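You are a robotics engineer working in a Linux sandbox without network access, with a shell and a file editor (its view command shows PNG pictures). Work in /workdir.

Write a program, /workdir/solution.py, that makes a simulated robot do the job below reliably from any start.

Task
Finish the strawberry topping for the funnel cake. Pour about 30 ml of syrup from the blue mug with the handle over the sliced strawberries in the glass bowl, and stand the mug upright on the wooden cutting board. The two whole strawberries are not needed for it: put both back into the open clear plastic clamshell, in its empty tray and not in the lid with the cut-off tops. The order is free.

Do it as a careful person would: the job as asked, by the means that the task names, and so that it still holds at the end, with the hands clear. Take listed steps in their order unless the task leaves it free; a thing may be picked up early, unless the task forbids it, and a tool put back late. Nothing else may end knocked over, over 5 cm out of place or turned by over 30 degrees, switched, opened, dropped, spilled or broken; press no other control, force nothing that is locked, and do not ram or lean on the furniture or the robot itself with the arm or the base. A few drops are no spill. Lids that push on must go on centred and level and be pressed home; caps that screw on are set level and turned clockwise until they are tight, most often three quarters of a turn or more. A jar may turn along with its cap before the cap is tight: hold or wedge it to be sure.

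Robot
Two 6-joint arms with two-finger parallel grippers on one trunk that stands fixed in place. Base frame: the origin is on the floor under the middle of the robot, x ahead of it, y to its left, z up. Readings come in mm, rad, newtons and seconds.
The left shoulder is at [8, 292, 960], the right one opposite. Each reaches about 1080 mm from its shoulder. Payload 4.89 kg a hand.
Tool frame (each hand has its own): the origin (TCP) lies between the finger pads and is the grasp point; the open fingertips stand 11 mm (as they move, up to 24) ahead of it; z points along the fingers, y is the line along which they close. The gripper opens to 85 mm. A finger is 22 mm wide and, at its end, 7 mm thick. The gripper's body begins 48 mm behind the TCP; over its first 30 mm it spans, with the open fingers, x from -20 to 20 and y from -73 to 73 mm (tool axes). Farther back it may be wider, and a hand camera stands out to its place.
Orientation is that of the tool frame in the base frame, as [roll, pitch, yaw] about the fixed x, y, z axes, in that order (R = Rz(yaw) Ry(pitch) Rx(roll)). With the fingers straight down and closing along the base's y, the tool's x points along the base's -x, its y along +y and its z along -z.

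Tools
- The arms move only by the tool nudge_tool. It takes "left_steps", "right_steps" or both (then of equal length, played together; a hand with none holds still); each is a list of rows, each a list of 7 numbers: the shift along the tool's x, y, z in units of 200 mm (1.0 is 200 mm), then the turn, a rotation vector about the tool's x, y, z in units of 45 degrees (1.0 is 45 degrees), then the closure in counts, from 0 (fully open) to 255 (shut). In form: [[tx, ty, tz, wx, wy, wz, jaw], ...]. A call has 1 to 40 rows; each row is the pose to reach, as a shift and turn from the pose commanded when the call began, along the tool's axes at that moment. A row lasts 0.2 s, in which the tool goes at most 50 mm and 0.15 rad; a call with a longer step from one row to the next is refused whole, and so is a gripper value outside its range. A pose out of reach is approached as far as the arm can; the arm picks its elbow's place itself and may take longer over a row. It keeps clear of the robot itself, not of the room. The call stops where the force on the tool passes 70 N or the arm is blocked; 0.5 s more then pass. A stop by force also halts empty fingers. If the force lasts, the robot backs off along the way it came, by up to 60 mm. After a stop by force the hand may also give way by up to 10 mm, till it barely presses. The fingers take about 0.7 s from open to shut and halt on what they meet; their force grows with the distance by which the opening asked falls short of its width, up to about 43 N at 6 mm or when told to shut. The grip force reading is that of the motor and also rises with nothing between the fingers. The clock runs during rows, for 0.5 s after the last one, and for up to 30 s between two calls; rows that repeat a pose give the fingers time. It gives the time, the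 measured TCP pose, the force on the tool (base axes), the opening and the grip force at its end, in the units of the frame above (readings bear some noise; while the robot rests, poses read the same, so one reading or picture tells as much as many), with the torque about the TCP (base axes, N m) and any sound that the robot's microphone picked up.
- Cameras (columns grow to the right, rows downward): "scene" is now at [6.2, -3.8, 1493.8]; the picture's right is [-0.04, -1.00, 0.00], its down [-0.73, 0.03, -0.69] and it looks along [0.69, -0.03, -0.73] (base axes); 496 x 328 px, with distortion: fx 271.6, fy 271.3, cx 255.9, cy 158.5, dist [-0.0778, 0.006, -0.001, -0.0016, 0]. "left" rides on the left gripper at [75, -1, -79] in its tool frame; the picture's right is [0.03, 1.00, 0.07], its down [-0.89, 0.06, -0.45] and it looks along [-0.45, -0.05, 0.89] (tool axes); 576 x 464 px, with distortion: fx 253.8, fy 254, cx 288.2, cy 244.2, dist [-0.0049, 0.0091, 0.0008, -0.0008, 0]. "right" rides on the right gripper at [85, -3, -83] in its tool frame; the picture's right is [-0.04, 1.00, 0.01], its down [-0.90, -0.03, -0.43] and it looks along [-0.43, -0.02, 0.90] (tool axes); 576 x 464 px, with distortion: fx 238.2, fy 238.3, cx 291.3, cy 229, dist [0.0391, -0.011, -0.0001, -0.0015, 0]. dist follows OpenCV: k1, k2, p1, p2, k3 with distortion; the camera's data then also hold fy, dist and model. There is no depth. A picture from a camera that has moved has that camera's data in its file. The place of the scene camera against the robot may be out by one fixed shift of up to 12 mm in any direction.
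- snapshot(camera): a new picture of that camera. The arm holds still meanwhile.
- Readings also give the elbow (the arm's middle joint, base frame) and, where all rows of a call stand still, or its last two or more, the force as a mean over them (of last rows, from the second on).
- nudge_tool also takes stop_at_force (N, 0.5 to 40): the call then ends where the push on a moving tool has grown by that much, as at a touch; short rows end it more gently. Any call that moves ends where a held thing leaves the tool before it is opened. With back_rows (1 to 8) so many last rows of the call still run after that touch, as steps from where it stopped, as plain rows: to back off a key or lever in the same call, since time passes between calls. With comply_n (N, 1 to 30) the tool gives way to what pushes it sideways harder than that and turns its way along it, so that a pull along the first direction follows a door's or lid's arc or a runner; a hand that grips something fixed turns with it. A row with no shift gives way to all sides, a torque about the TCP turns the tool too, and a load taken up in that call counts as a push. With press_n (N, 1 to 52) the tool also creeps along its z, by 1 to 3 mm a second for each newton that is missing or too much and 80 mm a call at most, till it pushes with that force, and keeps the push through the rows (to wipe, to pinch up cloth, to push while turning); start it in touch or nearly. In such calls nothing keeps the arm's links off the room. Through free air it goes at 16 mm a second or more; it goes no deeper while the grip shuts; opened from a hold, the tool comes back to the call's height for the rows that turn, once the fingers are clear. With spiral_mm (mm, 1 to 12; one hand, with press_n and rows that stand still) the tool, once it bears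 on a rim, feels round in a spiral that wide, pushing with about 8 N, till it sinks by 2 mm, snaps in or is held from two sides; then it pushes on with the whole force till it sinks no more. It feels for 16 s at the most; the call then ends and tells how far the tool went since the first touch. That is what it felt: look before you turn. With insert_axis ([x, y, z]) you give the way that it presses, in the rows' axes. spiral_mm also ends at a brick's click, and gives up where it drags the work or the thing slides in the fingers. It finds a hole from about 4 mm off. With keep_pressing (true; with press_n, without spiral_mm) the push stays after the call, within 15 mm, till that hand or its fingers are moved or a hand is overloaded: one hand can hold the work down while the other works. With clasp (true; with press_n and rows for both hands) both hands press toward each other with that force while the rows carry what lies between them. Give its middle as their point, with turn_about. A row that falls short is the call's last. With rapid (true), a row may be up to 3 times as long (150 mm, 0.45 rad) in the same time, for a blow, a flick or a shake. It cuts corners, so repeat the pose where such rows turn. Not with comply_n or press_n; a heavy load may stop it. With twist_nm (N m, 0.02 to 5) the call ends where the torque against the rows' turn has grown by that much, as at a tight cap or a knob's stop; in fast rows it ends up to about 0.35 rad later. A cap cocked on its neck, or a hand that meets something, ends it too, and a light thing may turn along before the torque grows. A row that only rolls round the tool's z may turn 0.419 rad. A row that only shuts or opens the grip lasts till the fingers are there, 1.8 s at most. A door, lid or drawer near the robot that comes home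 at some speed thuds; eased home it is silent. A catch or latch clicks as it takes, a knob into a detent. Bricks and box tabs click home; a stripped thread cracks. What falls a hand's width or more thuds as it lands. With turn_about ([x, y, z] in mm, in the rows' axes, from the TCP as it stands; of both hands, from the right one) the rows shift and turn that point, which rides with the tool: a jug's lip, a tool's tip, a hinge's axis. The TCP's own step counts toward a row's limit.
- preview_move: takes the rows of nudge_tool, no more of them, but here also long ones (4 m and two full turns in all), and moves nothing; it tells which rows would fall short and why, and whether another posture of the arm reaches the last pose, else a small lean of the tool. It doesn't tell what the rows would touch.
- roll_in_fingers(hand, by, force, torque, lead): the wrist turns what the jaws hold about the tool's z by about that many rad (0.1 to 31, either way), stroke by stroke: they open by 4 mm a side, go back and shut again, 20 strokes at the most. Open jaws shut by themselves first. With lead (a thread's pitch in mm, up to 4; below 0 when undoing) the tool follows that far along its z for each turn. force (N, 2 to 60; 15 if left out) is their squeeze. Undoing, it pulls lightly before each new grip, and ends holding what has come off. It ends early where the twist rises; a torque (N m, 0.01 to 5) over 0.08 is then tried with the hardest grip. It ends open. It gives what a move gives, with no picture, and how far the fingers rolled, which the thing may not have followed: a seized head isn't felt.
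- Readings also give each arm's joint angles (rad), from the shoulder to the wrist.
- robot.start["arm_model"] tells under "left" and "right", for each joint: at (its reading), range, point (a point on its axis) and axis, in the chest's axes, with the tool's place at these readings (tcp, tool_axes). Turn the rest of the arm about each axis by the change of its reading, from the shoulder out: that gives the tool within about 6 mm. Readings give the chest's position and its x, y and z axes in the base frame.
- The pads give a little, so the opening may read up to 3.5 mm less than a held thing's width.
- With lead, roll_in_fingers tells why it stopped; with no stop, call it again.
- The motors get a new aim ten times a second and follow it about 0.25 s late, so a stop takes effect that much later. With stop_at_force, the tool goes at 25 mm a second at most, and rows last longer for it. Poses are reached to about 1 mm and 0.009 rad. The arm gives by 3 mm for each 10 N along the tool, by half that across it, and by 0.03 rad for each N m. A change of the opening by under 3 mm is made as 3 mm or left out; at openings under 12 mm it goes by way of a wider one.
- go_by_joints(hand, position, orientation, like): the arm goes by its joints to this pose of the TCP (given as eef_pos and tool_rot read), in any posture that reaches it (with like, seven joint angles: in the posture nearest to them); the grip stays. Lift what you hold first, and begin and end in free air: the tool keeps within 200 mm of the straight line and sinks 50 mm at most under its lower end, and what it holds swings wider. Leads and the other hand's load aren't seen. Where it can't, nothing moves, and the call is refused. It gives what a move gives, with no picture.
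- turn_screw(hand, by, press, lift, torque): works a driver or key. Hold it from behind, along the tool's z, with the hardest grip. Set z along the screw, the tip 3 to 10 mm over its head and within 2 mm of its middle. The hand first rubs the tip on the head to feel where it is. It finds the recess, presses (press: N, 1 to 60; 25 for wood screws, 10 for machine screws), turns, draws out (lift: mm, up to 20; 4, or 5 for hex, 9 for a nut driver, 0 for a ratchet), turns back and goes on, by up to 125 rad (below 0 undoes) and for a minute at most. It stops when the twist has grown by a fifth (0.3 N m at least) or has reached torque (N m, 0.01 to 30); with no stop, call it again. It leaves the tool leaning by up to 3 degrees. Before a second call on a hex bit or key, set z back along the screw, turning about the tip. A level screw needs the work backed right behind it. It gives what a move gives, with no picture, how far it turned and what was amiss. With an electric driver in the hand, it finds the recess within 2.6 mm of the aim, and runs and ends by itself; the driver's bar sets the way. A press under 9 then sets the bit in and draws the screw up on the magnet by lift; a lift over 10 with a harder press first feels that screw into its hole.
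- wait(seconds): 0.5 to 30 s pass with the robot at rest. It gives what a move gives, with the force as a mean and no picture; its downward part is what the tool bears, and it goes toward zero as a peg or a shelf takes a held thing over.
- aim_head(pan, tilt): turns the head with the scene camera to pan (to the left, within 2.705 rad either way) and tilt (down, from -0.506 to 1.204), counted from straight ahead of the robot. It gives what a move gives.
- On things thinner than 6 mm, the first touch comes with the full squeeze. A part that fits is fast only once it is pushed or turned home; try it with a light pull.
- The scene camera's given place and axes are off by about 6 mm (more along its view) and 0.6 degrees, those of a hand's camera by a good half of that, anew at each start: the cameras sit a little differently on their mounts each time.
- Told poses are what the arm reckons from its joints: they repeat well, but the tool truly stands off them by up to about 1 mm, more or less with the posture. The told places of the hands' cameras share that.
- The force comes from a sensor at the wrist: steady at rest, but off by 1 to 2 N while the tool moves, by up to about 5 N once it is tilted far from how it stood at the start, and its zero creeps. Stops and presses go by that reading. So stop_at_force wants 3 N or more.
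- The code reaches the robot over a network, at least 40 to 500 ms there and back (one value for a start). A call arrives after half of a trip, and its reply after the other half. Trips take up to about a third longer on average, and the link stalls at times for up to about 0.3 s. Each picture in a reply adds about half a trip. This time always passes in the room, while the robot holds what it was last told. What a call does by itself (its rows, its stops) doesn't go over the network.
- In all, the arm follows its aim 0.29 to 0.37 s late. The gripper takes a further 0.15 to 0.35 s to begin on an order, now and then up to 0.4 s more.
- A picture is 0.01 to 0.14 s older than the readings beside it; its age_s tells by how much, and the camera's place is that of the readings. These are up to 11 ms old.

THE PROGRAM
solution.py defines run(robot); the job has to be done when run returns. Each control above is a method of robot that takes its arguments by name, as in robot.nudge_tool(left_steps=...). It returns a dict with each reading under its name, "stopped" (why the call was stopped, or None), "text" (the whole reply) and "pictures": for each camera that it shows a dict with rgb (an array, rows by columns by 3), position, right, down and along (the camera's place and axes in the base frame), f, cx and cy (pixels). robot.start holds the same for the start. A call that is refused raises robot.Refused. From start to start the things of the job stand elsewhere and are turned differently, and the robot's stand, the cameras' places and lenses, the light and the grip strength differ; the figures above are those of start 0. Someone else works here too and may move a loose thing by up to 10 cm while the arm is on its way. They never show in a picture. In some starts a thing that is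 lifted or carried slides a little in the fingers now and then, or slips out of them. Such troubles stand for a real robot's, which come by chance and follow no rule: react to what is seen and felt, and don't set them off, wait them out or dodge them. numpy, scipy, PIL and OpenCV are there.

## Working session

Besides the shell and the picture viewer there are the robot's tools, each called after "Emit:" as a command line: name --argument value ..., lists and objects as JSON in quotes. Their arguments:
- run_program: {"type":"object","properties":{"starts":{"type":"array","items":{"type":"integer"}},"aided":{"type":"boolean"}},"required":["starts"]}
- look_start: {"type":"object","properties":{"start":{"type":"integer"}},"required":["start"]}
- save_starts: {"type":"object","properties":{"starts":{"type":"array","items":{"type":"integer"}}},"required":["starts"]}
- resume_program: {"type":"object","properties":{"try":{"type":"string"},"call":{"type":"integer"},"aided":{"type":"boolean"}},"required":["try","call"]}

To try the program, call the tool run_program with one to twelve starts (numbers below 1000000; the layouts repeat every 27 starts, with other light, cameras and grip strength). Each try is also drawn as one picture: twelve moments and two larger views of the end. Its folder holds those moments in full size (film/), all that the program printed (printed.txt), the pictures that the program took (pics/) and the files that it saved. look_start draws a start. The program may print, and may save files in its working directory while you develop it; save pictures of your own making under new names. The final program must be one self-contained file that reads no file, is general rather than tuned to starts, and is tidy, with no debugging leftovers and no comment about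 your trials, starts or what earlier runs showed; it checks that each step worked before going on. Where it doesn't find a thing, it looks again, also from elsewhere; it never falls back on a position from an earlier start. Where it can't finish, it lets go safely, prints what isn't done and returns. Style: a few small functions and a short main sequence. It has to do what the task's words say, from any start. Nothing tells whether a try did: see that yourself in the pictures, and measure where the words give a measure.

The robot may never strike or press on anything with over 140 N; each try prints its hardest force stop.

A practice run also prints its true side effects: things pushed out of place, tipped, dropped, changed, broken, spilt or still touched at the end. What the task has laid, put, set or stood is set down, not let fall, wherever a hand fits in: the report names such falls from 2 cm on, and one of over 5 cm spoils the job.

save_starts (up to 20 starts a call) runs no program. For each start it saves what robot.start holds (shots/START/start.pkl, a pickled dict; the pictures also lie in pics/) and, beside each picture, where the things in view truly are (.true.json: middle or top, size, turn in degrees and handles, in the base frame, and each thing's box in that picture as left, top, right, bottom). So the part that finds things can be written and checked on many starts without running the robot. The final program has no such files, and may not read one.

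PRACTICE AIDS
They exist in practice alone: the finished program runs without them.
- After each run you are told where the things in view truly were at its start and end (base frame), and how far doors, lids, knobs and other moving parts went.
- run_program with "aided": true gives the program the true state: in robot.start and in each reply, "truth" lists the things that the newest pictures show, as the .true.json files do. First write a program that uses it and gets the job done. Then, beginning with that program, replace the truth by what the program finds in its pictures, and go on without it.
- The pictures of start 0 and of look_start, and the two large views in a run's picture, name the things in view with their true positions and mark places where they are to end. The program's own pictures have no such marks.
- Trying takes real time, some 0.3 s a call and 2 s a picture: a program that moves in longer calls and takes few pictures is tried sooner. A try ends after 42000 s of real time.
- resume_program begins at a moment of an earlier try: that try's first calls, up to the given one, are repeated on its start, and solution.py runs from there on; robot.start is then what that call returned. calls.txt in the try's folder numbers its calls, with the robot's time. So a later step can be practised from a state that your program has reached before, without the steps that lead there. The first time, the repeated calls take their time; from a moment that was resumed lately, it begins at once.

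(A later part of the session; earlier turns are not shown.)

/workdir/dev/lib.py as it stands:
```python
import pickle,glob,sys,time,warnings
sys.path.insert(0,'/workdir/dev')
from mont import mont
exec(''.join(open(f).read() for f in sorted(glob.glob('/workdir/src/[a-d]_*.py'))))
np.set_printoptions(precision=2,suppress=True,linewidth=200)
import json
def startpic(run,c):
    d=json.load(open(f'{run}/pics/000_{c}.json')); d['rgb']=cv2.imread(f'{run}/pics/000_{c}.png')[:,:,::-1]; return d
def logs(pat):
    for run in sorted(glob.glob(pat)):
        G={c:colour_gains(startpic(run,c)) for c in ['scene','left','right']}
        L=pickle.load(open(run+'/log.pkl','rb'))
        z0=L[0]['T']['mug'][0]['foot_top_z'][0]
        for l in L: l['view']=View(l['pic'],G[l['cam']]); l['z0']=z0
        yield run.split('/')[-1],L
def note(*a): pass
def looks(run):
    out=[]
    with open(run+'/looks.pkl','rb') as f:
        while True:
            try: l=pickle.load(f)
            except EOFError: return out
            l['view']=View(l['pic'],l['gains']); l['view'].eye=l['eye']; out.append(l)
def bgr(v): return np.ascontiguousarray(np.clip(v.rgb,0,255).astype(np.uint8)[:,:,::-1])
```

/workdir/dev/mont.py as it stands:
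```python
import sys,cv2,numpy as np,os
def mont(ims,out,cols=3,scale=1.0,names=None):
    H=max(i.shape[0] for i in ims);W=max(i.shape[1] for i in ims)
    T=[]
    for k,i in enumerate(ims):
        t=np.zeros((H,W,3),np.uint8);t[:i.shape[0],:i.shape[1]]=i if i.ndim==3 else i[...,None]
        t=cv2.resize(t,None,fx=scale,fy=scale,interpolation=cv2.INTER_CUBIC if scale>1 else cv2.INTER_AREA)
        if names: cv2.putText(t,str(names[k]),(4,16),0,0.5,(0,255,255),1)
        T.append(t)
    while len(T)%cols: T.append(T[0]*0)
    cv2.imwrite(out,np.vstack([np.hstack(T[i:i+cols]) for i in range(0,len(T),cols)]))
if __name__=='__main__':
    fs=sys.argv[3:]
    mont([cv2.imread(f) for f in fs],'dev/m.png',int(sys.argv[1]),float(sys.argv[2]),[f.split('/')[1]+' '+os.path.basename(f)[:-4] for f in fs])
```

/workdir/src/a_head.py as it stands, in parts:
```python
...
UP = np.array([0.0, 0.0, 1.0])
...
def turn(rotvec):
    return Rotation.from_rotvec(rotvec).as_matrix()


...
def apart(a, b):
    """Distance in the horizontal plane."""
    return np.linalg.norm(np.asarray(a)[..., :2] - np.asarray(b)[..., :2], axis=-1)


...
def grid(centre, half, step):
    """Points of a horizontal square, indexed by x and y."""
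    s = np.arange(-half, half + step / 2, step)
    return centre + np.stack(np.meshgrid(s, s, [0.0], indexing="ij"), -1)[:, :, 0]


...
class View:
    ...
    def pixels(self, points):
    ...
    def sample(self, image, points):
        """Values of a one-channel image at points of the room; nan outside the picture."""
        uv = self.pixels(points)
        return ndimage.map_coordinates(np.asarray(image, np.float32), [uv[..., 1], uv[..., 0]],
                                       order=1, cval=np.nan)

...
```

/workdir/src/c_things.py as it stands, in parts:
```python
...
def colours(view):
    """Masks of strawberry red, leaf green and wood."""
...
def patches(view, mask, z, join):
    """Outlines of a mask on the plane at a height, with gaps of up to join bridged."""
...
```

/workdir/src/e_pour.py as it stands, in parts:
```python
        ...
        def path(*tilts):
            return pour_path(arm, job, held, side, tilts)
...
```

View /workdir/dev/m.png

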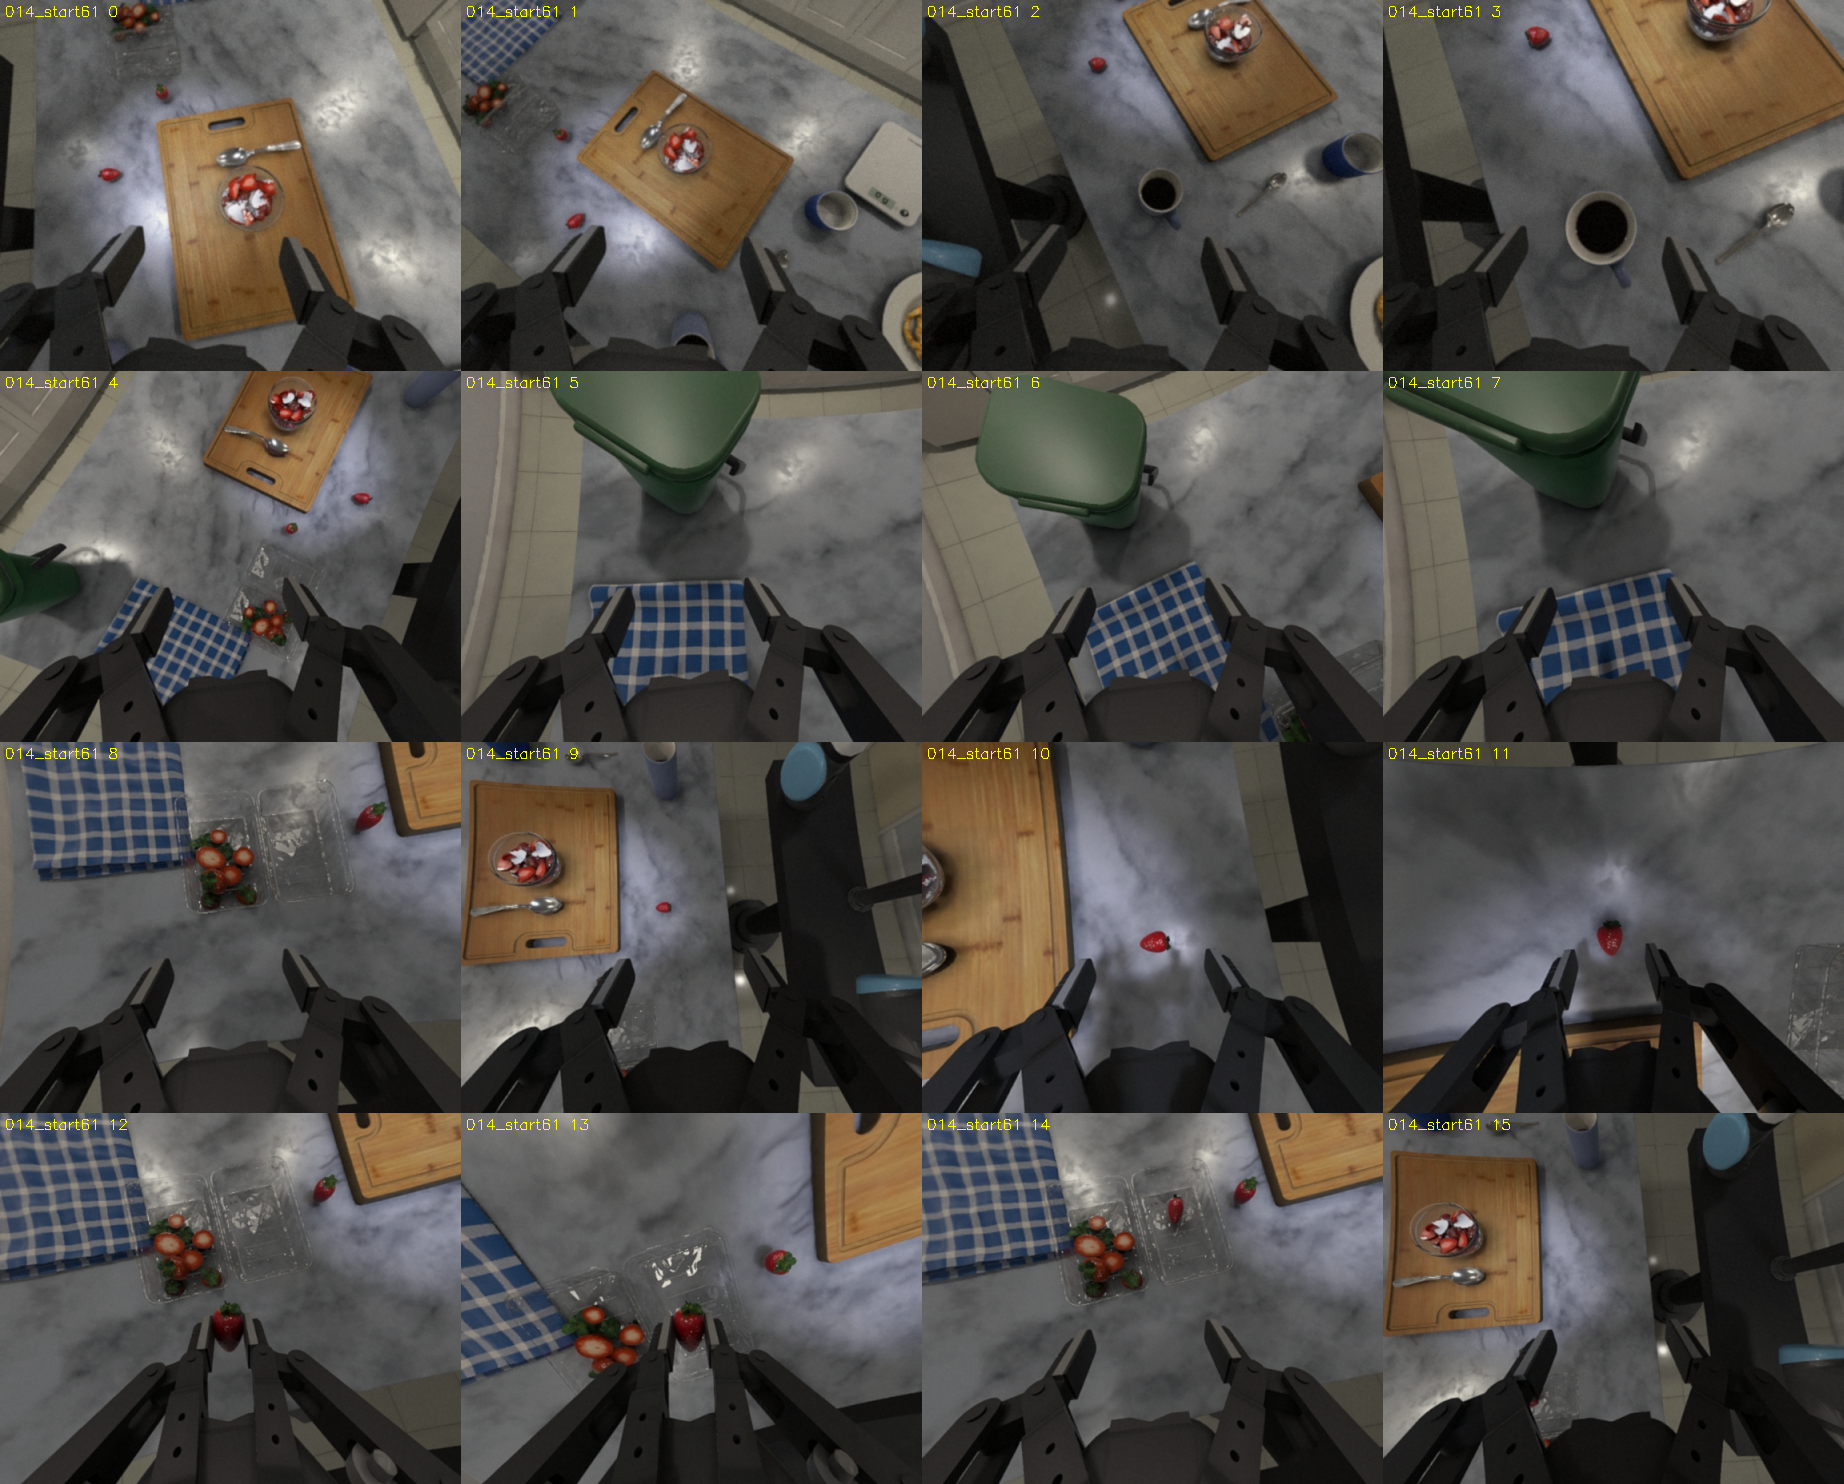

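```bash
cd /workdir && cat > dev/truth.py <<'E'
import json,os,re,numpy as np
def layout(s):
    s%=27; T={}
    for c in ['scene','left','right']:
        for t in json.load(open(f'/workdir/shots/{s}/pics/000_{c}.true.json'))['things']:
            t.pop('box',None); T[json.dumps(t)]=t
    o={}
    for t in T.values(): o.setdefault(t['name'],[]).append(t)
    return o
def counter_of(run):
    for l in open(run+'/notes.txt'):
        if l.startswith('counter'): return float(l.split()[1])
    return 900.
def start_of(run): return int(run.split('start')[-1])
E
cat > dev/t19.py <<'E'
from lib import *
from truth import *
ims=[];names=[]
for run in sorted(glob.glob(sys.argv[1])):
    T=layout(start_of(run)); z=counter_of(run); L=looks(run)
    up=max(T['strawberry'],key=lambda t:t['centre'][2]); p=np.array([*up['centre'][:2],z+21.])
    n=0
    for i,l in enumerate(L[:24]):
        v=l['view']; uv=v.pixels(p); d=np.linalg.norm(v.eye-p)
        if l['cam']=='left' and 40<uv[0]<536 and 40<uv[1]<330 and (apart(v.eye,p)<150 or v.eye[2]>z+400) and n<6:
            h=int(40*250/d); c=cv2.getRectSubPix(bgr(v),(2*h,2*h),tuple(map(float,uv)))
            ims.append(cv2.resize(c,(150,150),interpolation=cv2.INTER_CUBIC)); names.append(f'{start_of(run)} {i} {d:.0f}'); n+=1
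mont(ims,'dev/m.png',12,1.0,names)
E
python3 dev/t19.py 'runs/014*'; python3 -c "
import sys; sys.path.insert(0,'dev')
from truth import *
for s in (0,7):
  for k,v in layout(s).items(): print(k,v)
"
```

```text
mug [{'name': 'mug', 'centre': [547.0, -404.0, 950.0], 'size': [116.0, 78.0, 95.0], 'yaw': -129.0, 'tilt': 0, 'foot_top_z': [902.0, 997.0], 'handles': [[513.0, -446.0, 958.0]]}]
glass bowl [{'name': 'glass bowl', 'centre': [888.0, -92.0, 946.0], 'size': [126.0, 126.0, 50.0], 'yaw': -89.0, 'tilt': 0, 'foot_top_z': [920.0, 971.0]}]
cutting board [{'name': 'cutting board', 'top': [802.0, -123.0, 920.0], 'size': [320.0, 124.0], 'yaw': -89.0}]
strawberry [{'name': 'strawberry', 'centre': [598.0, 18.0, 915.0], 'size': [30.0, 27.0, 43.0], 'yaw': -89.0, 'tilt': 85, 'foot_top_z': [898.0, 931.0]}, {'name': 'strawberry', 'centre': [588.0, 357.0, 923.0], 'size': [30.0, 27.0, 42.0], 'yaw': 79.0, 'tilt': 0, 'foot_top_z': [902.0, 944.0]}]
strawberry clamshell [{'name': 'strawberry clamshell', 'centre': [1086.0, 354.0, 921.0], 'size': [120.0, 184.0, 37.0], 'yaw': 104.0, 'tilt': 0, 'foot_top_z': [902.0, 940.0]}]
mug [{'name': 'mug', 'centre': [560.0, -353.0, 940.0], 'size': [116.0, 78.0, 95.0], 'yaw': -88.0, 'tilt': 0, 'foot_top_z': [893.0, 988.0], 'handles': [[562.0, -407.0, 948.0]]}]
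glass bowl [{'name': 'glass bowl', 'centre': [868.0, -82.0, 936.0], 'size': [126.0, 126.0, 50.0], 'yaw': -89.0, 'tilt': 0, 'foot_top_z': [911.0, 961.0]}]
cutting board [{'name': 'cutting board', 'top': [782.0, -113.0, 911.0], 'size': [320.0, 124.0], 'yaw': -89.0}]
strawberry [{'name': 'strawberry', 'centre': [577.0, 26.0, 905.0], 'size': [30.0, 27.0, 43.0], 'yaw': -89.0, 'tilt': 85, 'foot_top_z': [889.0, 922.0]}, {'name': 'strawberry', 'centre': [715.0, 204.0, 914.0], 'size': [30.0, 27.0, 42.0], 'yaw': -155.0, 'tilt': 0, 'foot_top_z': [893.0, 934.0]}]
strawberry clamshell [{'name': 'strawberry clamshell', 'centre': [683.0, 318.0, 911.0], 'size': [120.0, 184.0, 37.0], 'yaw': 92.0, 'tilt': 0, 'foot_top_z': [893.0, 930.0]}]
```

View /workdir/dev/m.png

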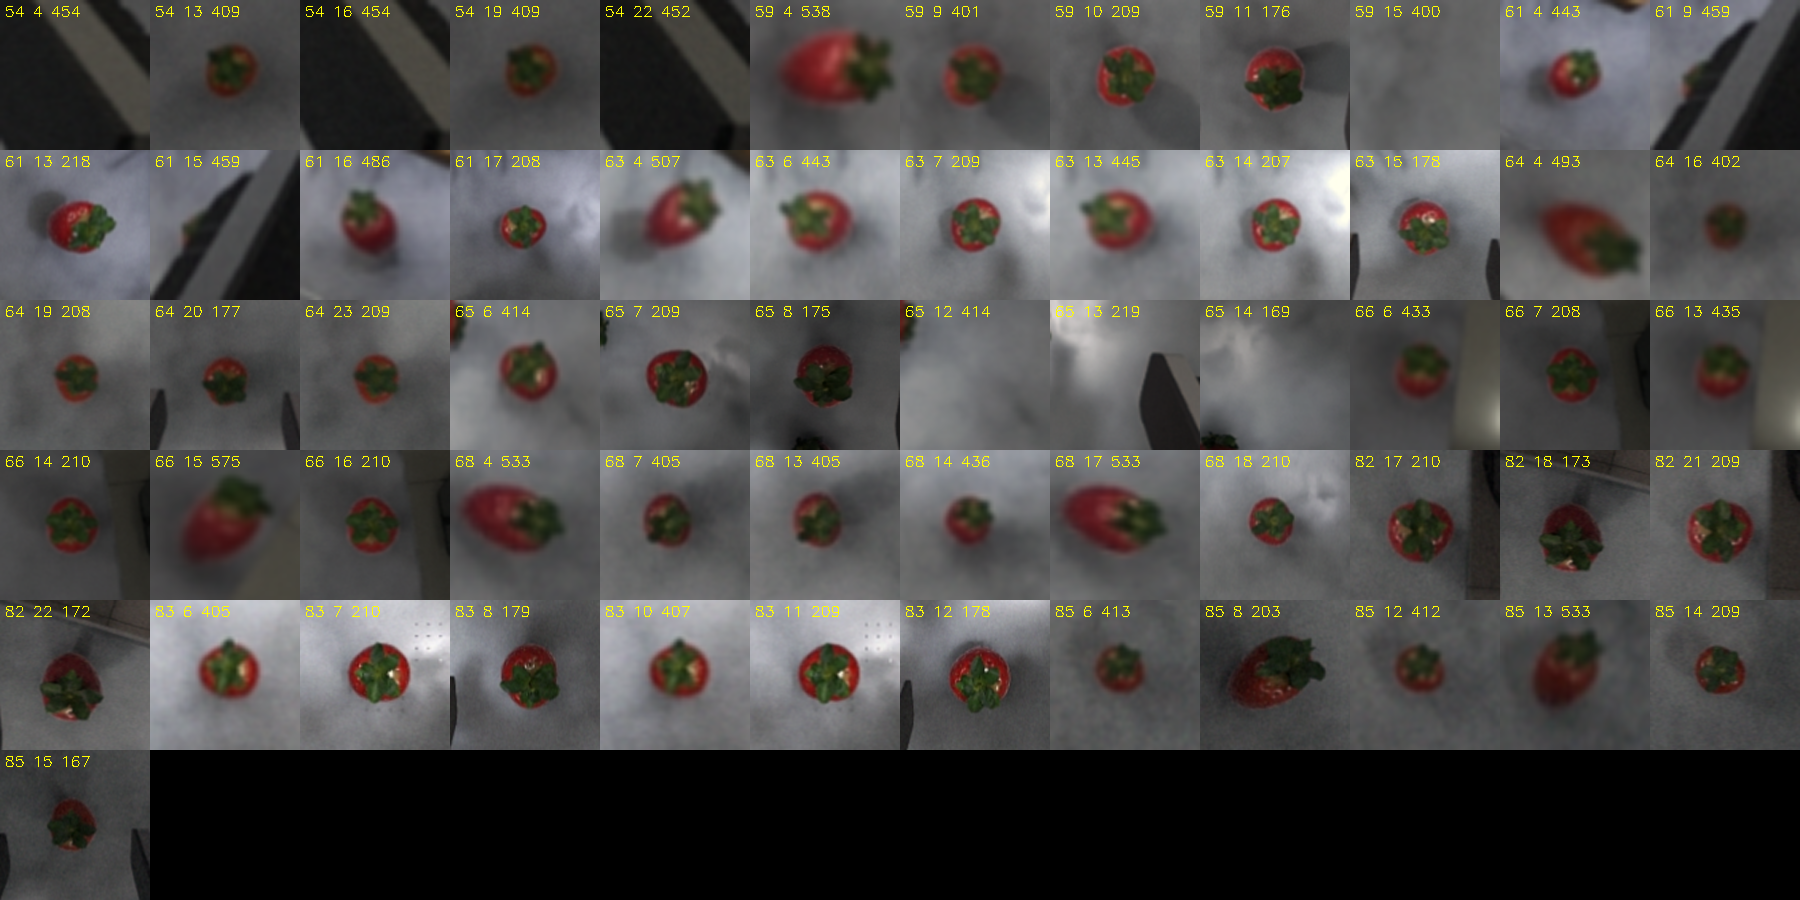

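```bash
cd /workdir && cat > dev/t20.py <<'E'
from lib import *
from truth import *
ims=[];names=[]
for run in sorted(glob.glob(sys.argv[1])):
    T=layout(start_of(run)); z=counter_of(run); L=looks(run)
    p=np.array([*T['glass bowl'][0]['centre'][:2],z+55.])
    for i in (1,):
        v=L[i]['view']; uv=v.pixels(p); d=np.linalg.norm(v.eye-p)
        red,green,wood=colours(v)
        m=np.zeros_like(bgr(v)); m[wood]=(0,120,160); m[red]=(0,0,255); m[green]=(0,255,0)
        h=int(95*250/d)
        for im in (bgr(v),m):
            c=cv2.getRectSubPix(im,(2*h,2*h),tuple(map(float,np.rint(uv)+.5)))
            ims.append(cv2.resize(c,(200,200),interpolation=cv2.INTER_CUBIC)); names.append(f'{start_of(run)} {i} {d:.0f}')
        print(run,[(round(q.area),round(q.width),round(q.length),(q.middle-p)[:2]) for q in patches(v,red|green,z+53,24) if apart(q.middle,p)<80], L[i]['gains'])
mont(ims,'dev/m.png',8,1.0,names)
E
python3 dev/t20.py 'runs/01[04]*'
```

```text
Traceback (most recent call last):
  File "/workdir/dev/t20.py", line 5, in <module>
    T=layout(start_of(run)); z=counter_of(run); L=looks(run)
                                                  ~~~~~^^^^^
  File "/workdir/dev/lib.py", line 19, in looks
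    with open(run+'/looks.pkl','rb') as f:
         ~~~~^^^^^^^^^^^^^^^^^^^^^^^
FileNotFoundError: [Errno 2] No such file or directory: 'runs/010_start30/looks.pkl'
```

View /workdir/dev/m.png

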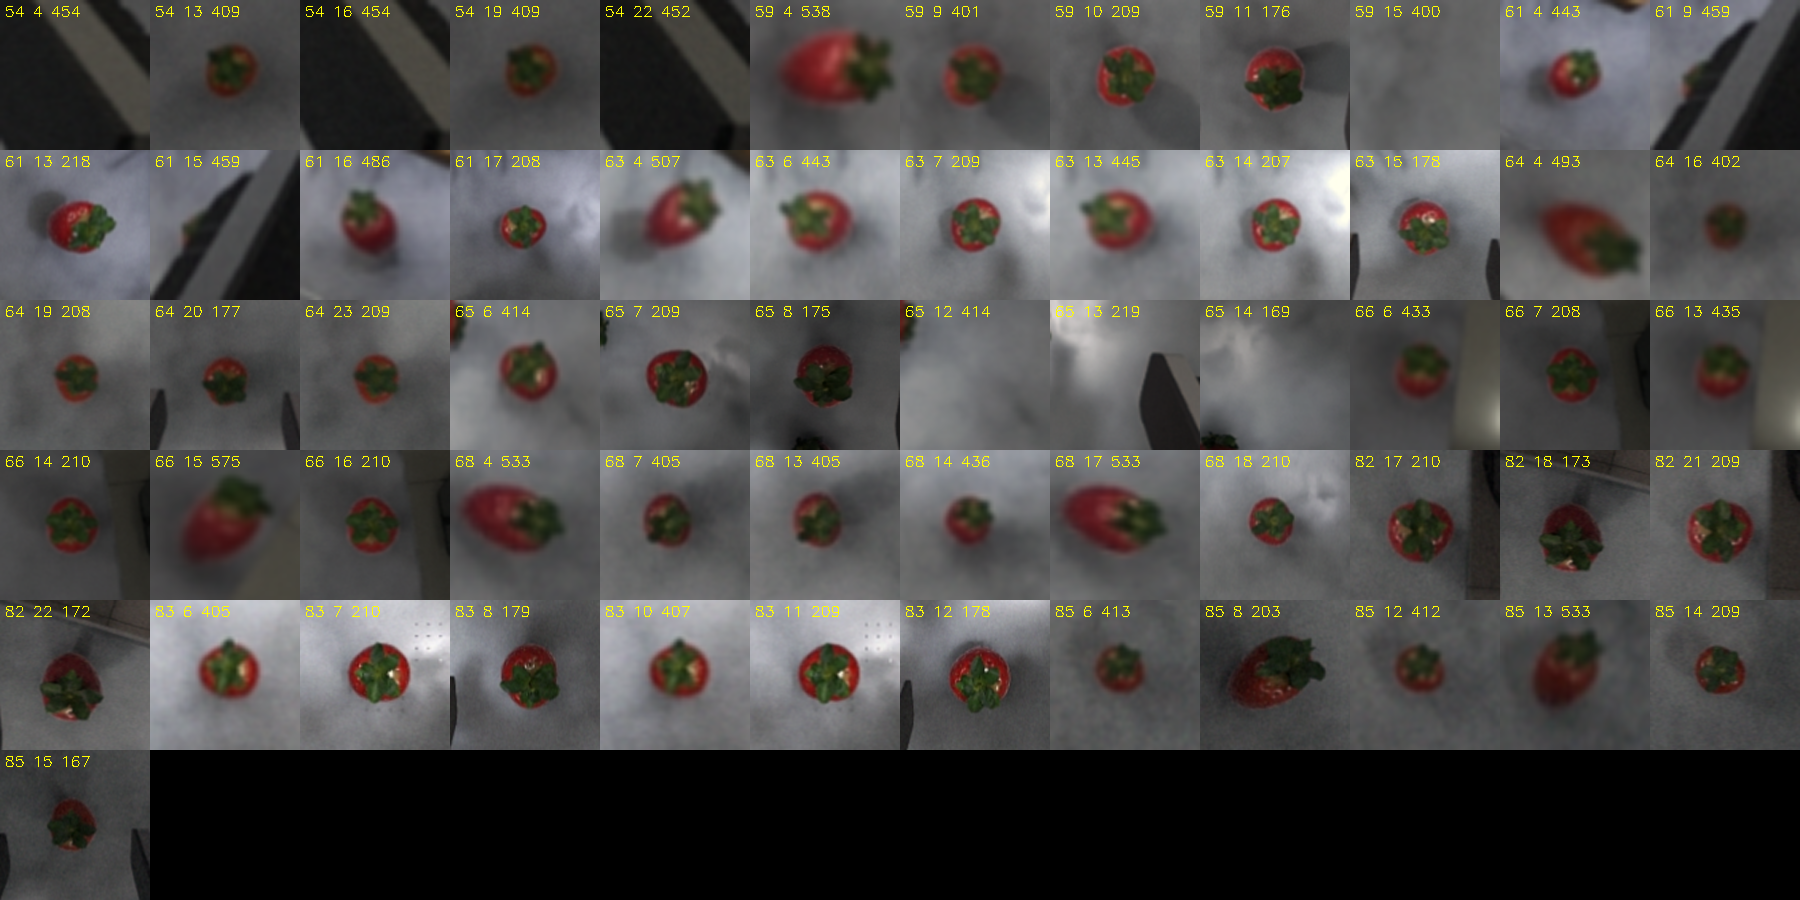

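```bash
cd /workdir && ls runs/*/looks.pkl | wc -l; ls runs/*/log.pkl; python3 dev/t20.py 'runs/01[34]*'
```

```text
23
runs/004_start5/log.pkl
runs/006_start27/log.pkl
runs/006_start28/log.pkl
runs/006_start29/log.pkl
runs/006_start31/log.pkl
runs/008_start29/log.pkl
runs/008_start31/log.pkl
runs/010_start30/log.pkl
runs/010_start33/log.pkl
runs/010_start34/log.pkl
runs/010_start35/log.pkl
runs/010_start36/log.pkl
runs/010_start37/log.pkl
runs/010_start38/log.pkl
runs/010_start39/log.pkl
runs/010_start40/log.pkl
runs/010_start41/log.pkl
runs/010_start42/log.pkl
runs/010_start43/log.pkl
runs/013_start30 [(3818, 92, 102, array([12.43,  4.26]))] [1.06 1.04 0.92]
runs/013_start33 [(4923, 96, 105, array([-0.19,  4.4 ]))] [1.11 0.99 0.92]
runs/013_start35 [(3724, 79, 103, array([-0.47,  4.9 ]))] [1.09 1.07 0.87]
runs/013_start42 [(4370, 94, 107, array([10.62,  2.94]))] [1.05 1.01 0.94]
runs/013_start54 [(4648, 89, 105, array([10.39,  5.71]))] [1.08 1.01 0.92]
runs/013_start55 [(4597, 97, 104, array([6.76, 8.27]))] [1.03 1.01 0.96]
runs/013_start56 [(4799, 99, 106, array([12.81,  8.73]))] [1.12 0.96 0.94]
runs/013_start58 [(4378, 95, 107, array([-6.02,  0.99]))] [1.09 1.08 0.86]
runs/014_start54 [(5198, 100, 111, array([4.4 , 3.32]))] [1.08 1.01 0.92]
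runs/014_start59 [(5427, 100, 113, array([1.28, 5.05]))] [1.11 0.99 0.92]
runs/014_start61 [(4196, 94, 105, array([-0.49, -3.46]))] [1.02 1.   0.98]
runs/014_start63 [(4637, 96, 110, array([4.71, 1.59]))] [1.   0.98 1.02]
runs/014_start64 [(5008, 98, 112, array([5.45, 8.32]))] [1.12 1.04 0.88]
runs/014_start65 [(4079, 94, 103, array([0.33, 6.45]))] [1.13 1.06 0.85]
runs/014_start66 [(2959, 89, 93, array([ 5.21, -0.51]))] [1.02 1.03 0.95]
runs/014_start67 [(2758, 86, 93, array([ 5.89, -0.96]))] [1.07 1.06 0.89]
runs/014_start68 [(4696, 97, 108, array([ 8.43, -2.47]))] [1.11 1.02 0.89]
runs/014_start82 [(5555, 100, 113, array([3.31, 2.3 ]))] [1.09 0.96 0.96]
runs/014_start83 [(4682, 95, 108, array([ 1.7 , -3.01]))] [0.99 1.02 0.99]
runs/014_start85 [(4745, 96, 109, array([1.3 , 1.31]))] [1.13 1.01 0.89]
```

View /workdir/dev/m.png

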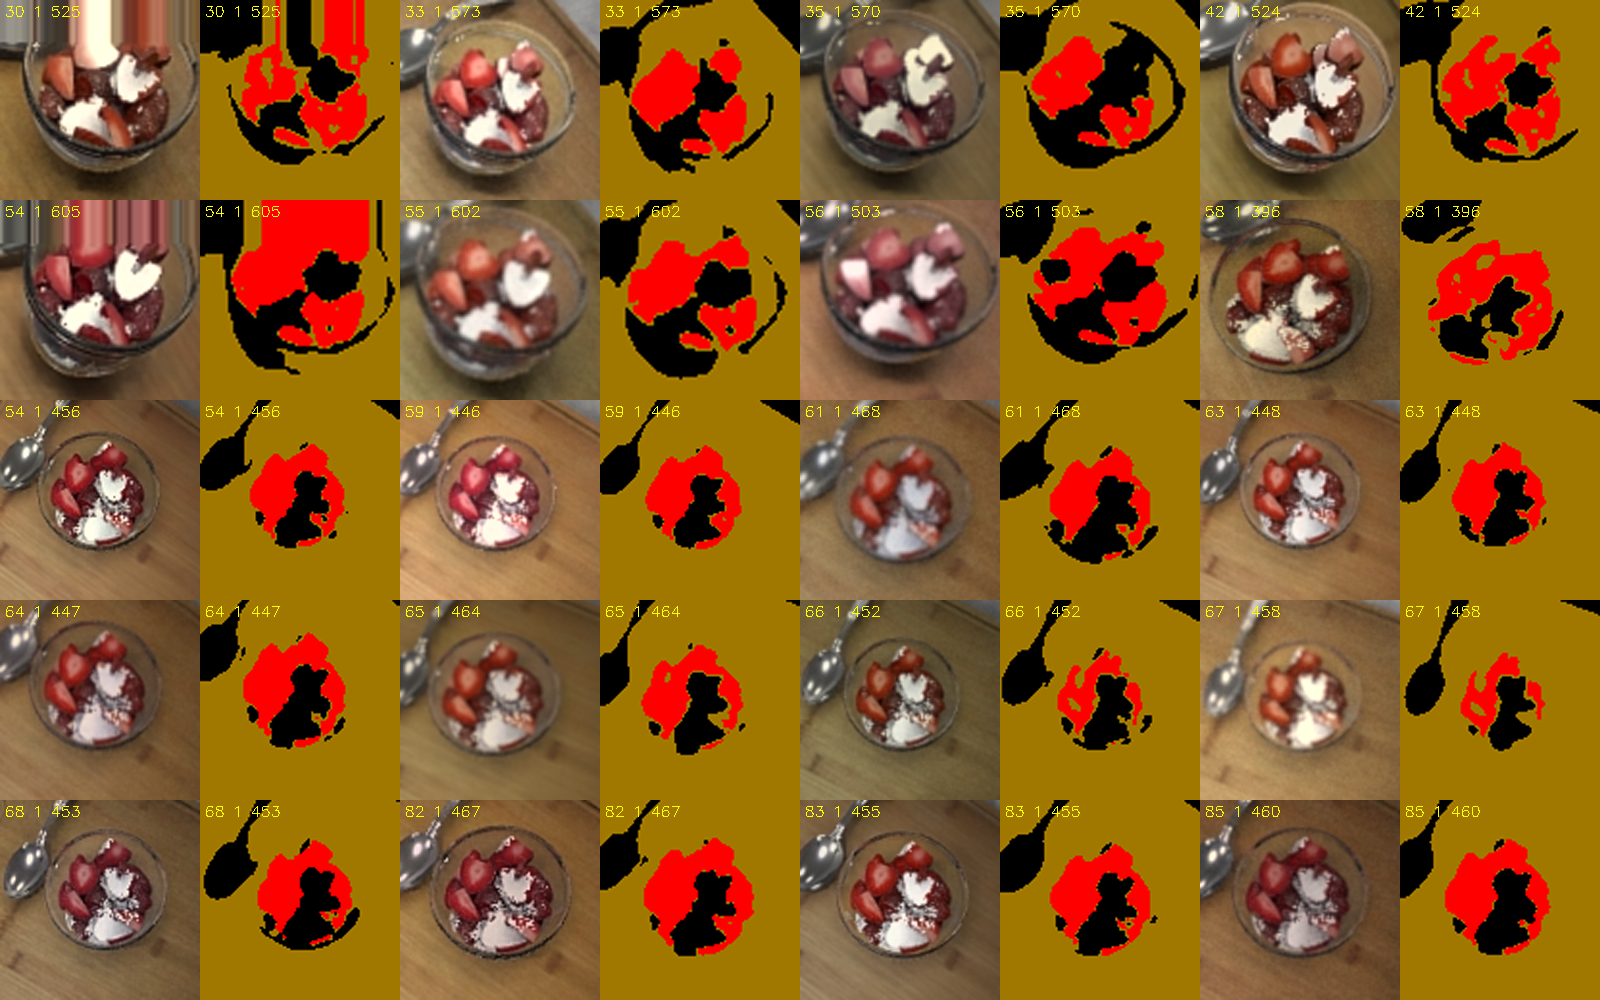

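```bash
cd /workdir && cat > dev/t21.py <<'E'
from lib import *
from truth import *
def hue(c): return np.degrees(np.arctan2(np.sqrt(3)*(c[...,1]-c[...,2]),2*c[...,0]-c[...,1]-c[...,2]))
def samp(v,P):
    b=cv2.GaussianBlur(v.rgb,(0,0),0.8); c=np.stack([v.sample(b[...,k],P).ravel() for k in range(3)],-1); return c[np.isfinite(c[:,0])]+1
ims=[];names=[]
for run in sorted(glob.glob(sys.argv[1])):
    T=layout(start_of(run)); z=counter_of(run); L=looks(run)
    p=np.array([*T['glass bowl'][0]['centre'][:2],z+55.]); b=np.array([*T['cutting board'][0]['top'][:2],z+18.])
    v=L[1]['view']
    s=samp(v,grid(p,35,2)); s=s[s[:,0]>1.5*s[:,1:].min(1)]
    w=samp(v,(grid(np.zeros(3),100,4)*[1.4,.4,1])@turn(UP*np.radians(T['cutting board'][0]['yaw'])).T+b-[30,0,0]); w=w[w[:,0]>1.2*w[:,2]]
    q=lambda x:np.percentile(x,[2,15,50,85,98])
    print(run[5:],'slice hue',q(hue(s)).round(),'r/g',q(s[:,0]/s[:,1]),'wood',q(hue(w)).round(),q(w[:,0]/w[:,1]),'r/b',q(w[:,0]/w[:,2])[[0,2]])
E
python3 dev/t21.py 'runs/01[34]*'
```

```text
013_start30 slice hue [ 7. 10. 12. 16. 23.] r/g [1.3  1.43 1.73 2.41 3.29] wood [32. 34. 36. 38. 40.] [1.24 1.28 1.33 1.37 1.42] r/b [2.23 2.49]
013_start33 slice hue [-1.  1.  4.  9. 34.] r/g [1.22 1.52 1.88 2.77 4.03] wood [30. 33. 35. 37. 39.] [1.17 1.19 1.23 1.29 1.34] r/b [1.64 1.8 ]
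013_start35 slice hue [-8. -4. -1.  5. 22.] r/g [1.29 1.52 1.75 2.29 3.57] wood [36. 38. 40. 42. 43.] [1.15 1.17 1.21 1.23 1.27] r/b [1.8  1.94]
013_start42 slice hue [ 7.  9. 12. 15. 22.] r/g [1.35 1.5  1.92 2.67 3.91] wood [39. 41. 43. 45. 46.] [1.14 1.15 1.19 1.23 1.28] r/b [1.9  2.17]
013_start54 slice hue [-5. -3. -1.  2.  8.] r/g [1.44 1.65 2.18 3.2  6.54] wood [27. 30. 32. 34. 36.] [1.23 1.26 1.32 1.37 1.43] r/b [1.85 2.01]
013_start55 slice hue [ 5.  7.  9. 12. 21.] r/g [1.38 1.52 1.81 2.32 3.11] wood [40. 42. 44. 46. 47.] [1.1  1.12 1.14 1.18 1.21] r/b [1.63 1.79]
013_start56 slice hue [-6. -5. -4. -0. 10.] r/g [1.48 1.58 1.8  2.36 3.25] wood [22. 24. 26. 28. 29.] [1.31 1.33 1.39 1.43 1.49] r/b [1.83 1.96]
013_start58 slice hue [ 6.  7.  9. 17. 36.] r/g [1.27 1.45 2.2  3.67 4.66] wood [31. 33. 35. 37. 39.] [1.2  1.23 1.27 1.32 1.37] r/b [1.85 2.01]
014_start54 slice hue [-3. -3. -1.  3.  9.] r/g [1.47 1.74 2.46 4.1  5.24] wood [27. 29. 31. 35. 36.] [1.21 1.23 1.3  1.37 1.46] r/b [1.71 1.89]
014_start59 slice hue [-8. -7. -5.  0. 14.] r/g [1.46 1.63 2.09 3.09 4.09] wood [29. 30. 31. 32. 33.] [1.26 1.27 1.32 1.39 1.45] r/b [1.76 1.98]
014_start61 slice hue [ 1.  5.  7. 10. 31.] r/g [1.25 1.6  2.11 3.16 3.73] wood [29. 31. 33. 36. 38.] [1.18 1.21 1.27 1.36 1.45] r/b [1.64 1.86]
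014_start63 slice hue [ 3.  5.  7.  9. 18.] r/g [1.42 1.63 2.15 3.22 3.88] wood [27. 29. 32. 34. 35.] [1.23 1.25 1.32 1.43 1.52] r/b [1.77 2.01]
014_start64 slice hue [-3.  0.  3.  5. 14.] r/g [1.43 1.71 2.34 3.68 4.43] wood [28. 30. 32. 33. 34.] [1.23 1.26 1.32 1.39 1.46] r/b [1.73 1.99]
014_start65 slice hue [ 7.  8. 10. 15. 24.] r/g [1.31 1.49 1.94 2.91 3.59] wood [34. 36. 37. 39. 40.] [1.19 1.2  1.25 1.3  1.34] r/b [1.8  2.02]
014_start66 slice hue [10. 11. 13. 17. 38.] r/g [1.22 1.5  1.94 2.75 3.22] wood [39. 41. 43. 45. 46.] [1.1  1.12 1.16 1.19 1.23] r/b [1.6  1.78]
014_start67 slice hue [10. 11. 14. 18. 33.] r/g [1.28 1.49 1.84 2.37 2.71] wood [31. 33. 35. 36. 37.] [1.21 1.23 1.27 1.31 1.35] r/b [1.79 1.96]
014_start68 slice hue [-9. -7. -4.  0. 25.] r/g [1.29 1.6  2.12 3.13 3.67] wood [30. 32. 34. 35. 37.] [1.18 1.2  1.25 1.3  1.34] r/b [1.61 1.78]
014_start82 slice hue [-5. -4. -2.  1.  6.] r/g [1.52 1.74 2.42 3.78 4.63] wood [30. 32. 33. 35. 35.] [1.26 1.28 1.33 1.4  1.46] r/b [1.95 2.22]
014_start83 slice hue [ 1.  2.  4.  7. 29.] r/g [1.33 1.67 2.39 3.81 4.77] wood [29. 31. 33. 35. 36.] [1.16 1.18 1.22 1.29 1.35] r/b [1.51 1.67]
014_start85 slice hue [-5. -3. -1.  3. 20.] r/g [1.43 1.73 2.35 3.71 4.86] wood [25. 27. 29. 30. 32.] [1.32 1.35 1.4  1.44 1.52] r/b [1.97 2.2 ]
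```

```bash
cd /workdir && cp -r src dev/src_v2 && cat > dev/t22.py <<'E'
from lib import *
from truth import *
ims=[];names=[]
def col(view,k):
    r, g, b = np.moveaxis(cv2.GaussianBlur(view.rgb, (0, 0), 0.8), -1, 0)
    red = (r > 1.35 * g + 6) & (r > 1.2 * b) & (r - g > k * (g - b))
    green = g > np.maximum(1.0 * r, 1.35 * b) + 3
    wood = (r > 1.3 * b + 8) & (r > g) & ~red
    return red, green, wood
for a in sys.argv[2:]:
    r,k=a.split(':'); run='runs/'+r; L=looks(run)
    for i in map(int,k.split(',')):
        v=L[i]['view']
        red,green,wood=col(v,float(sys.argv[1]))
        m=bgr(v)//2; m[wood]=(0,120,160); m[red]=(0,0,255); m[green]=(0,255,0)
        ims.append(m); names.append(f'{r} {i}')
mont(ims,'dev/m.png',4,0.8,names)
E
python3 dev/t22.py 1.9 013_start56:0,1,2,3,4,5 014_start85:1,4,6,7 014_start66:1,4,5,6 014_start67:0,1
```

```text
(no output)
```

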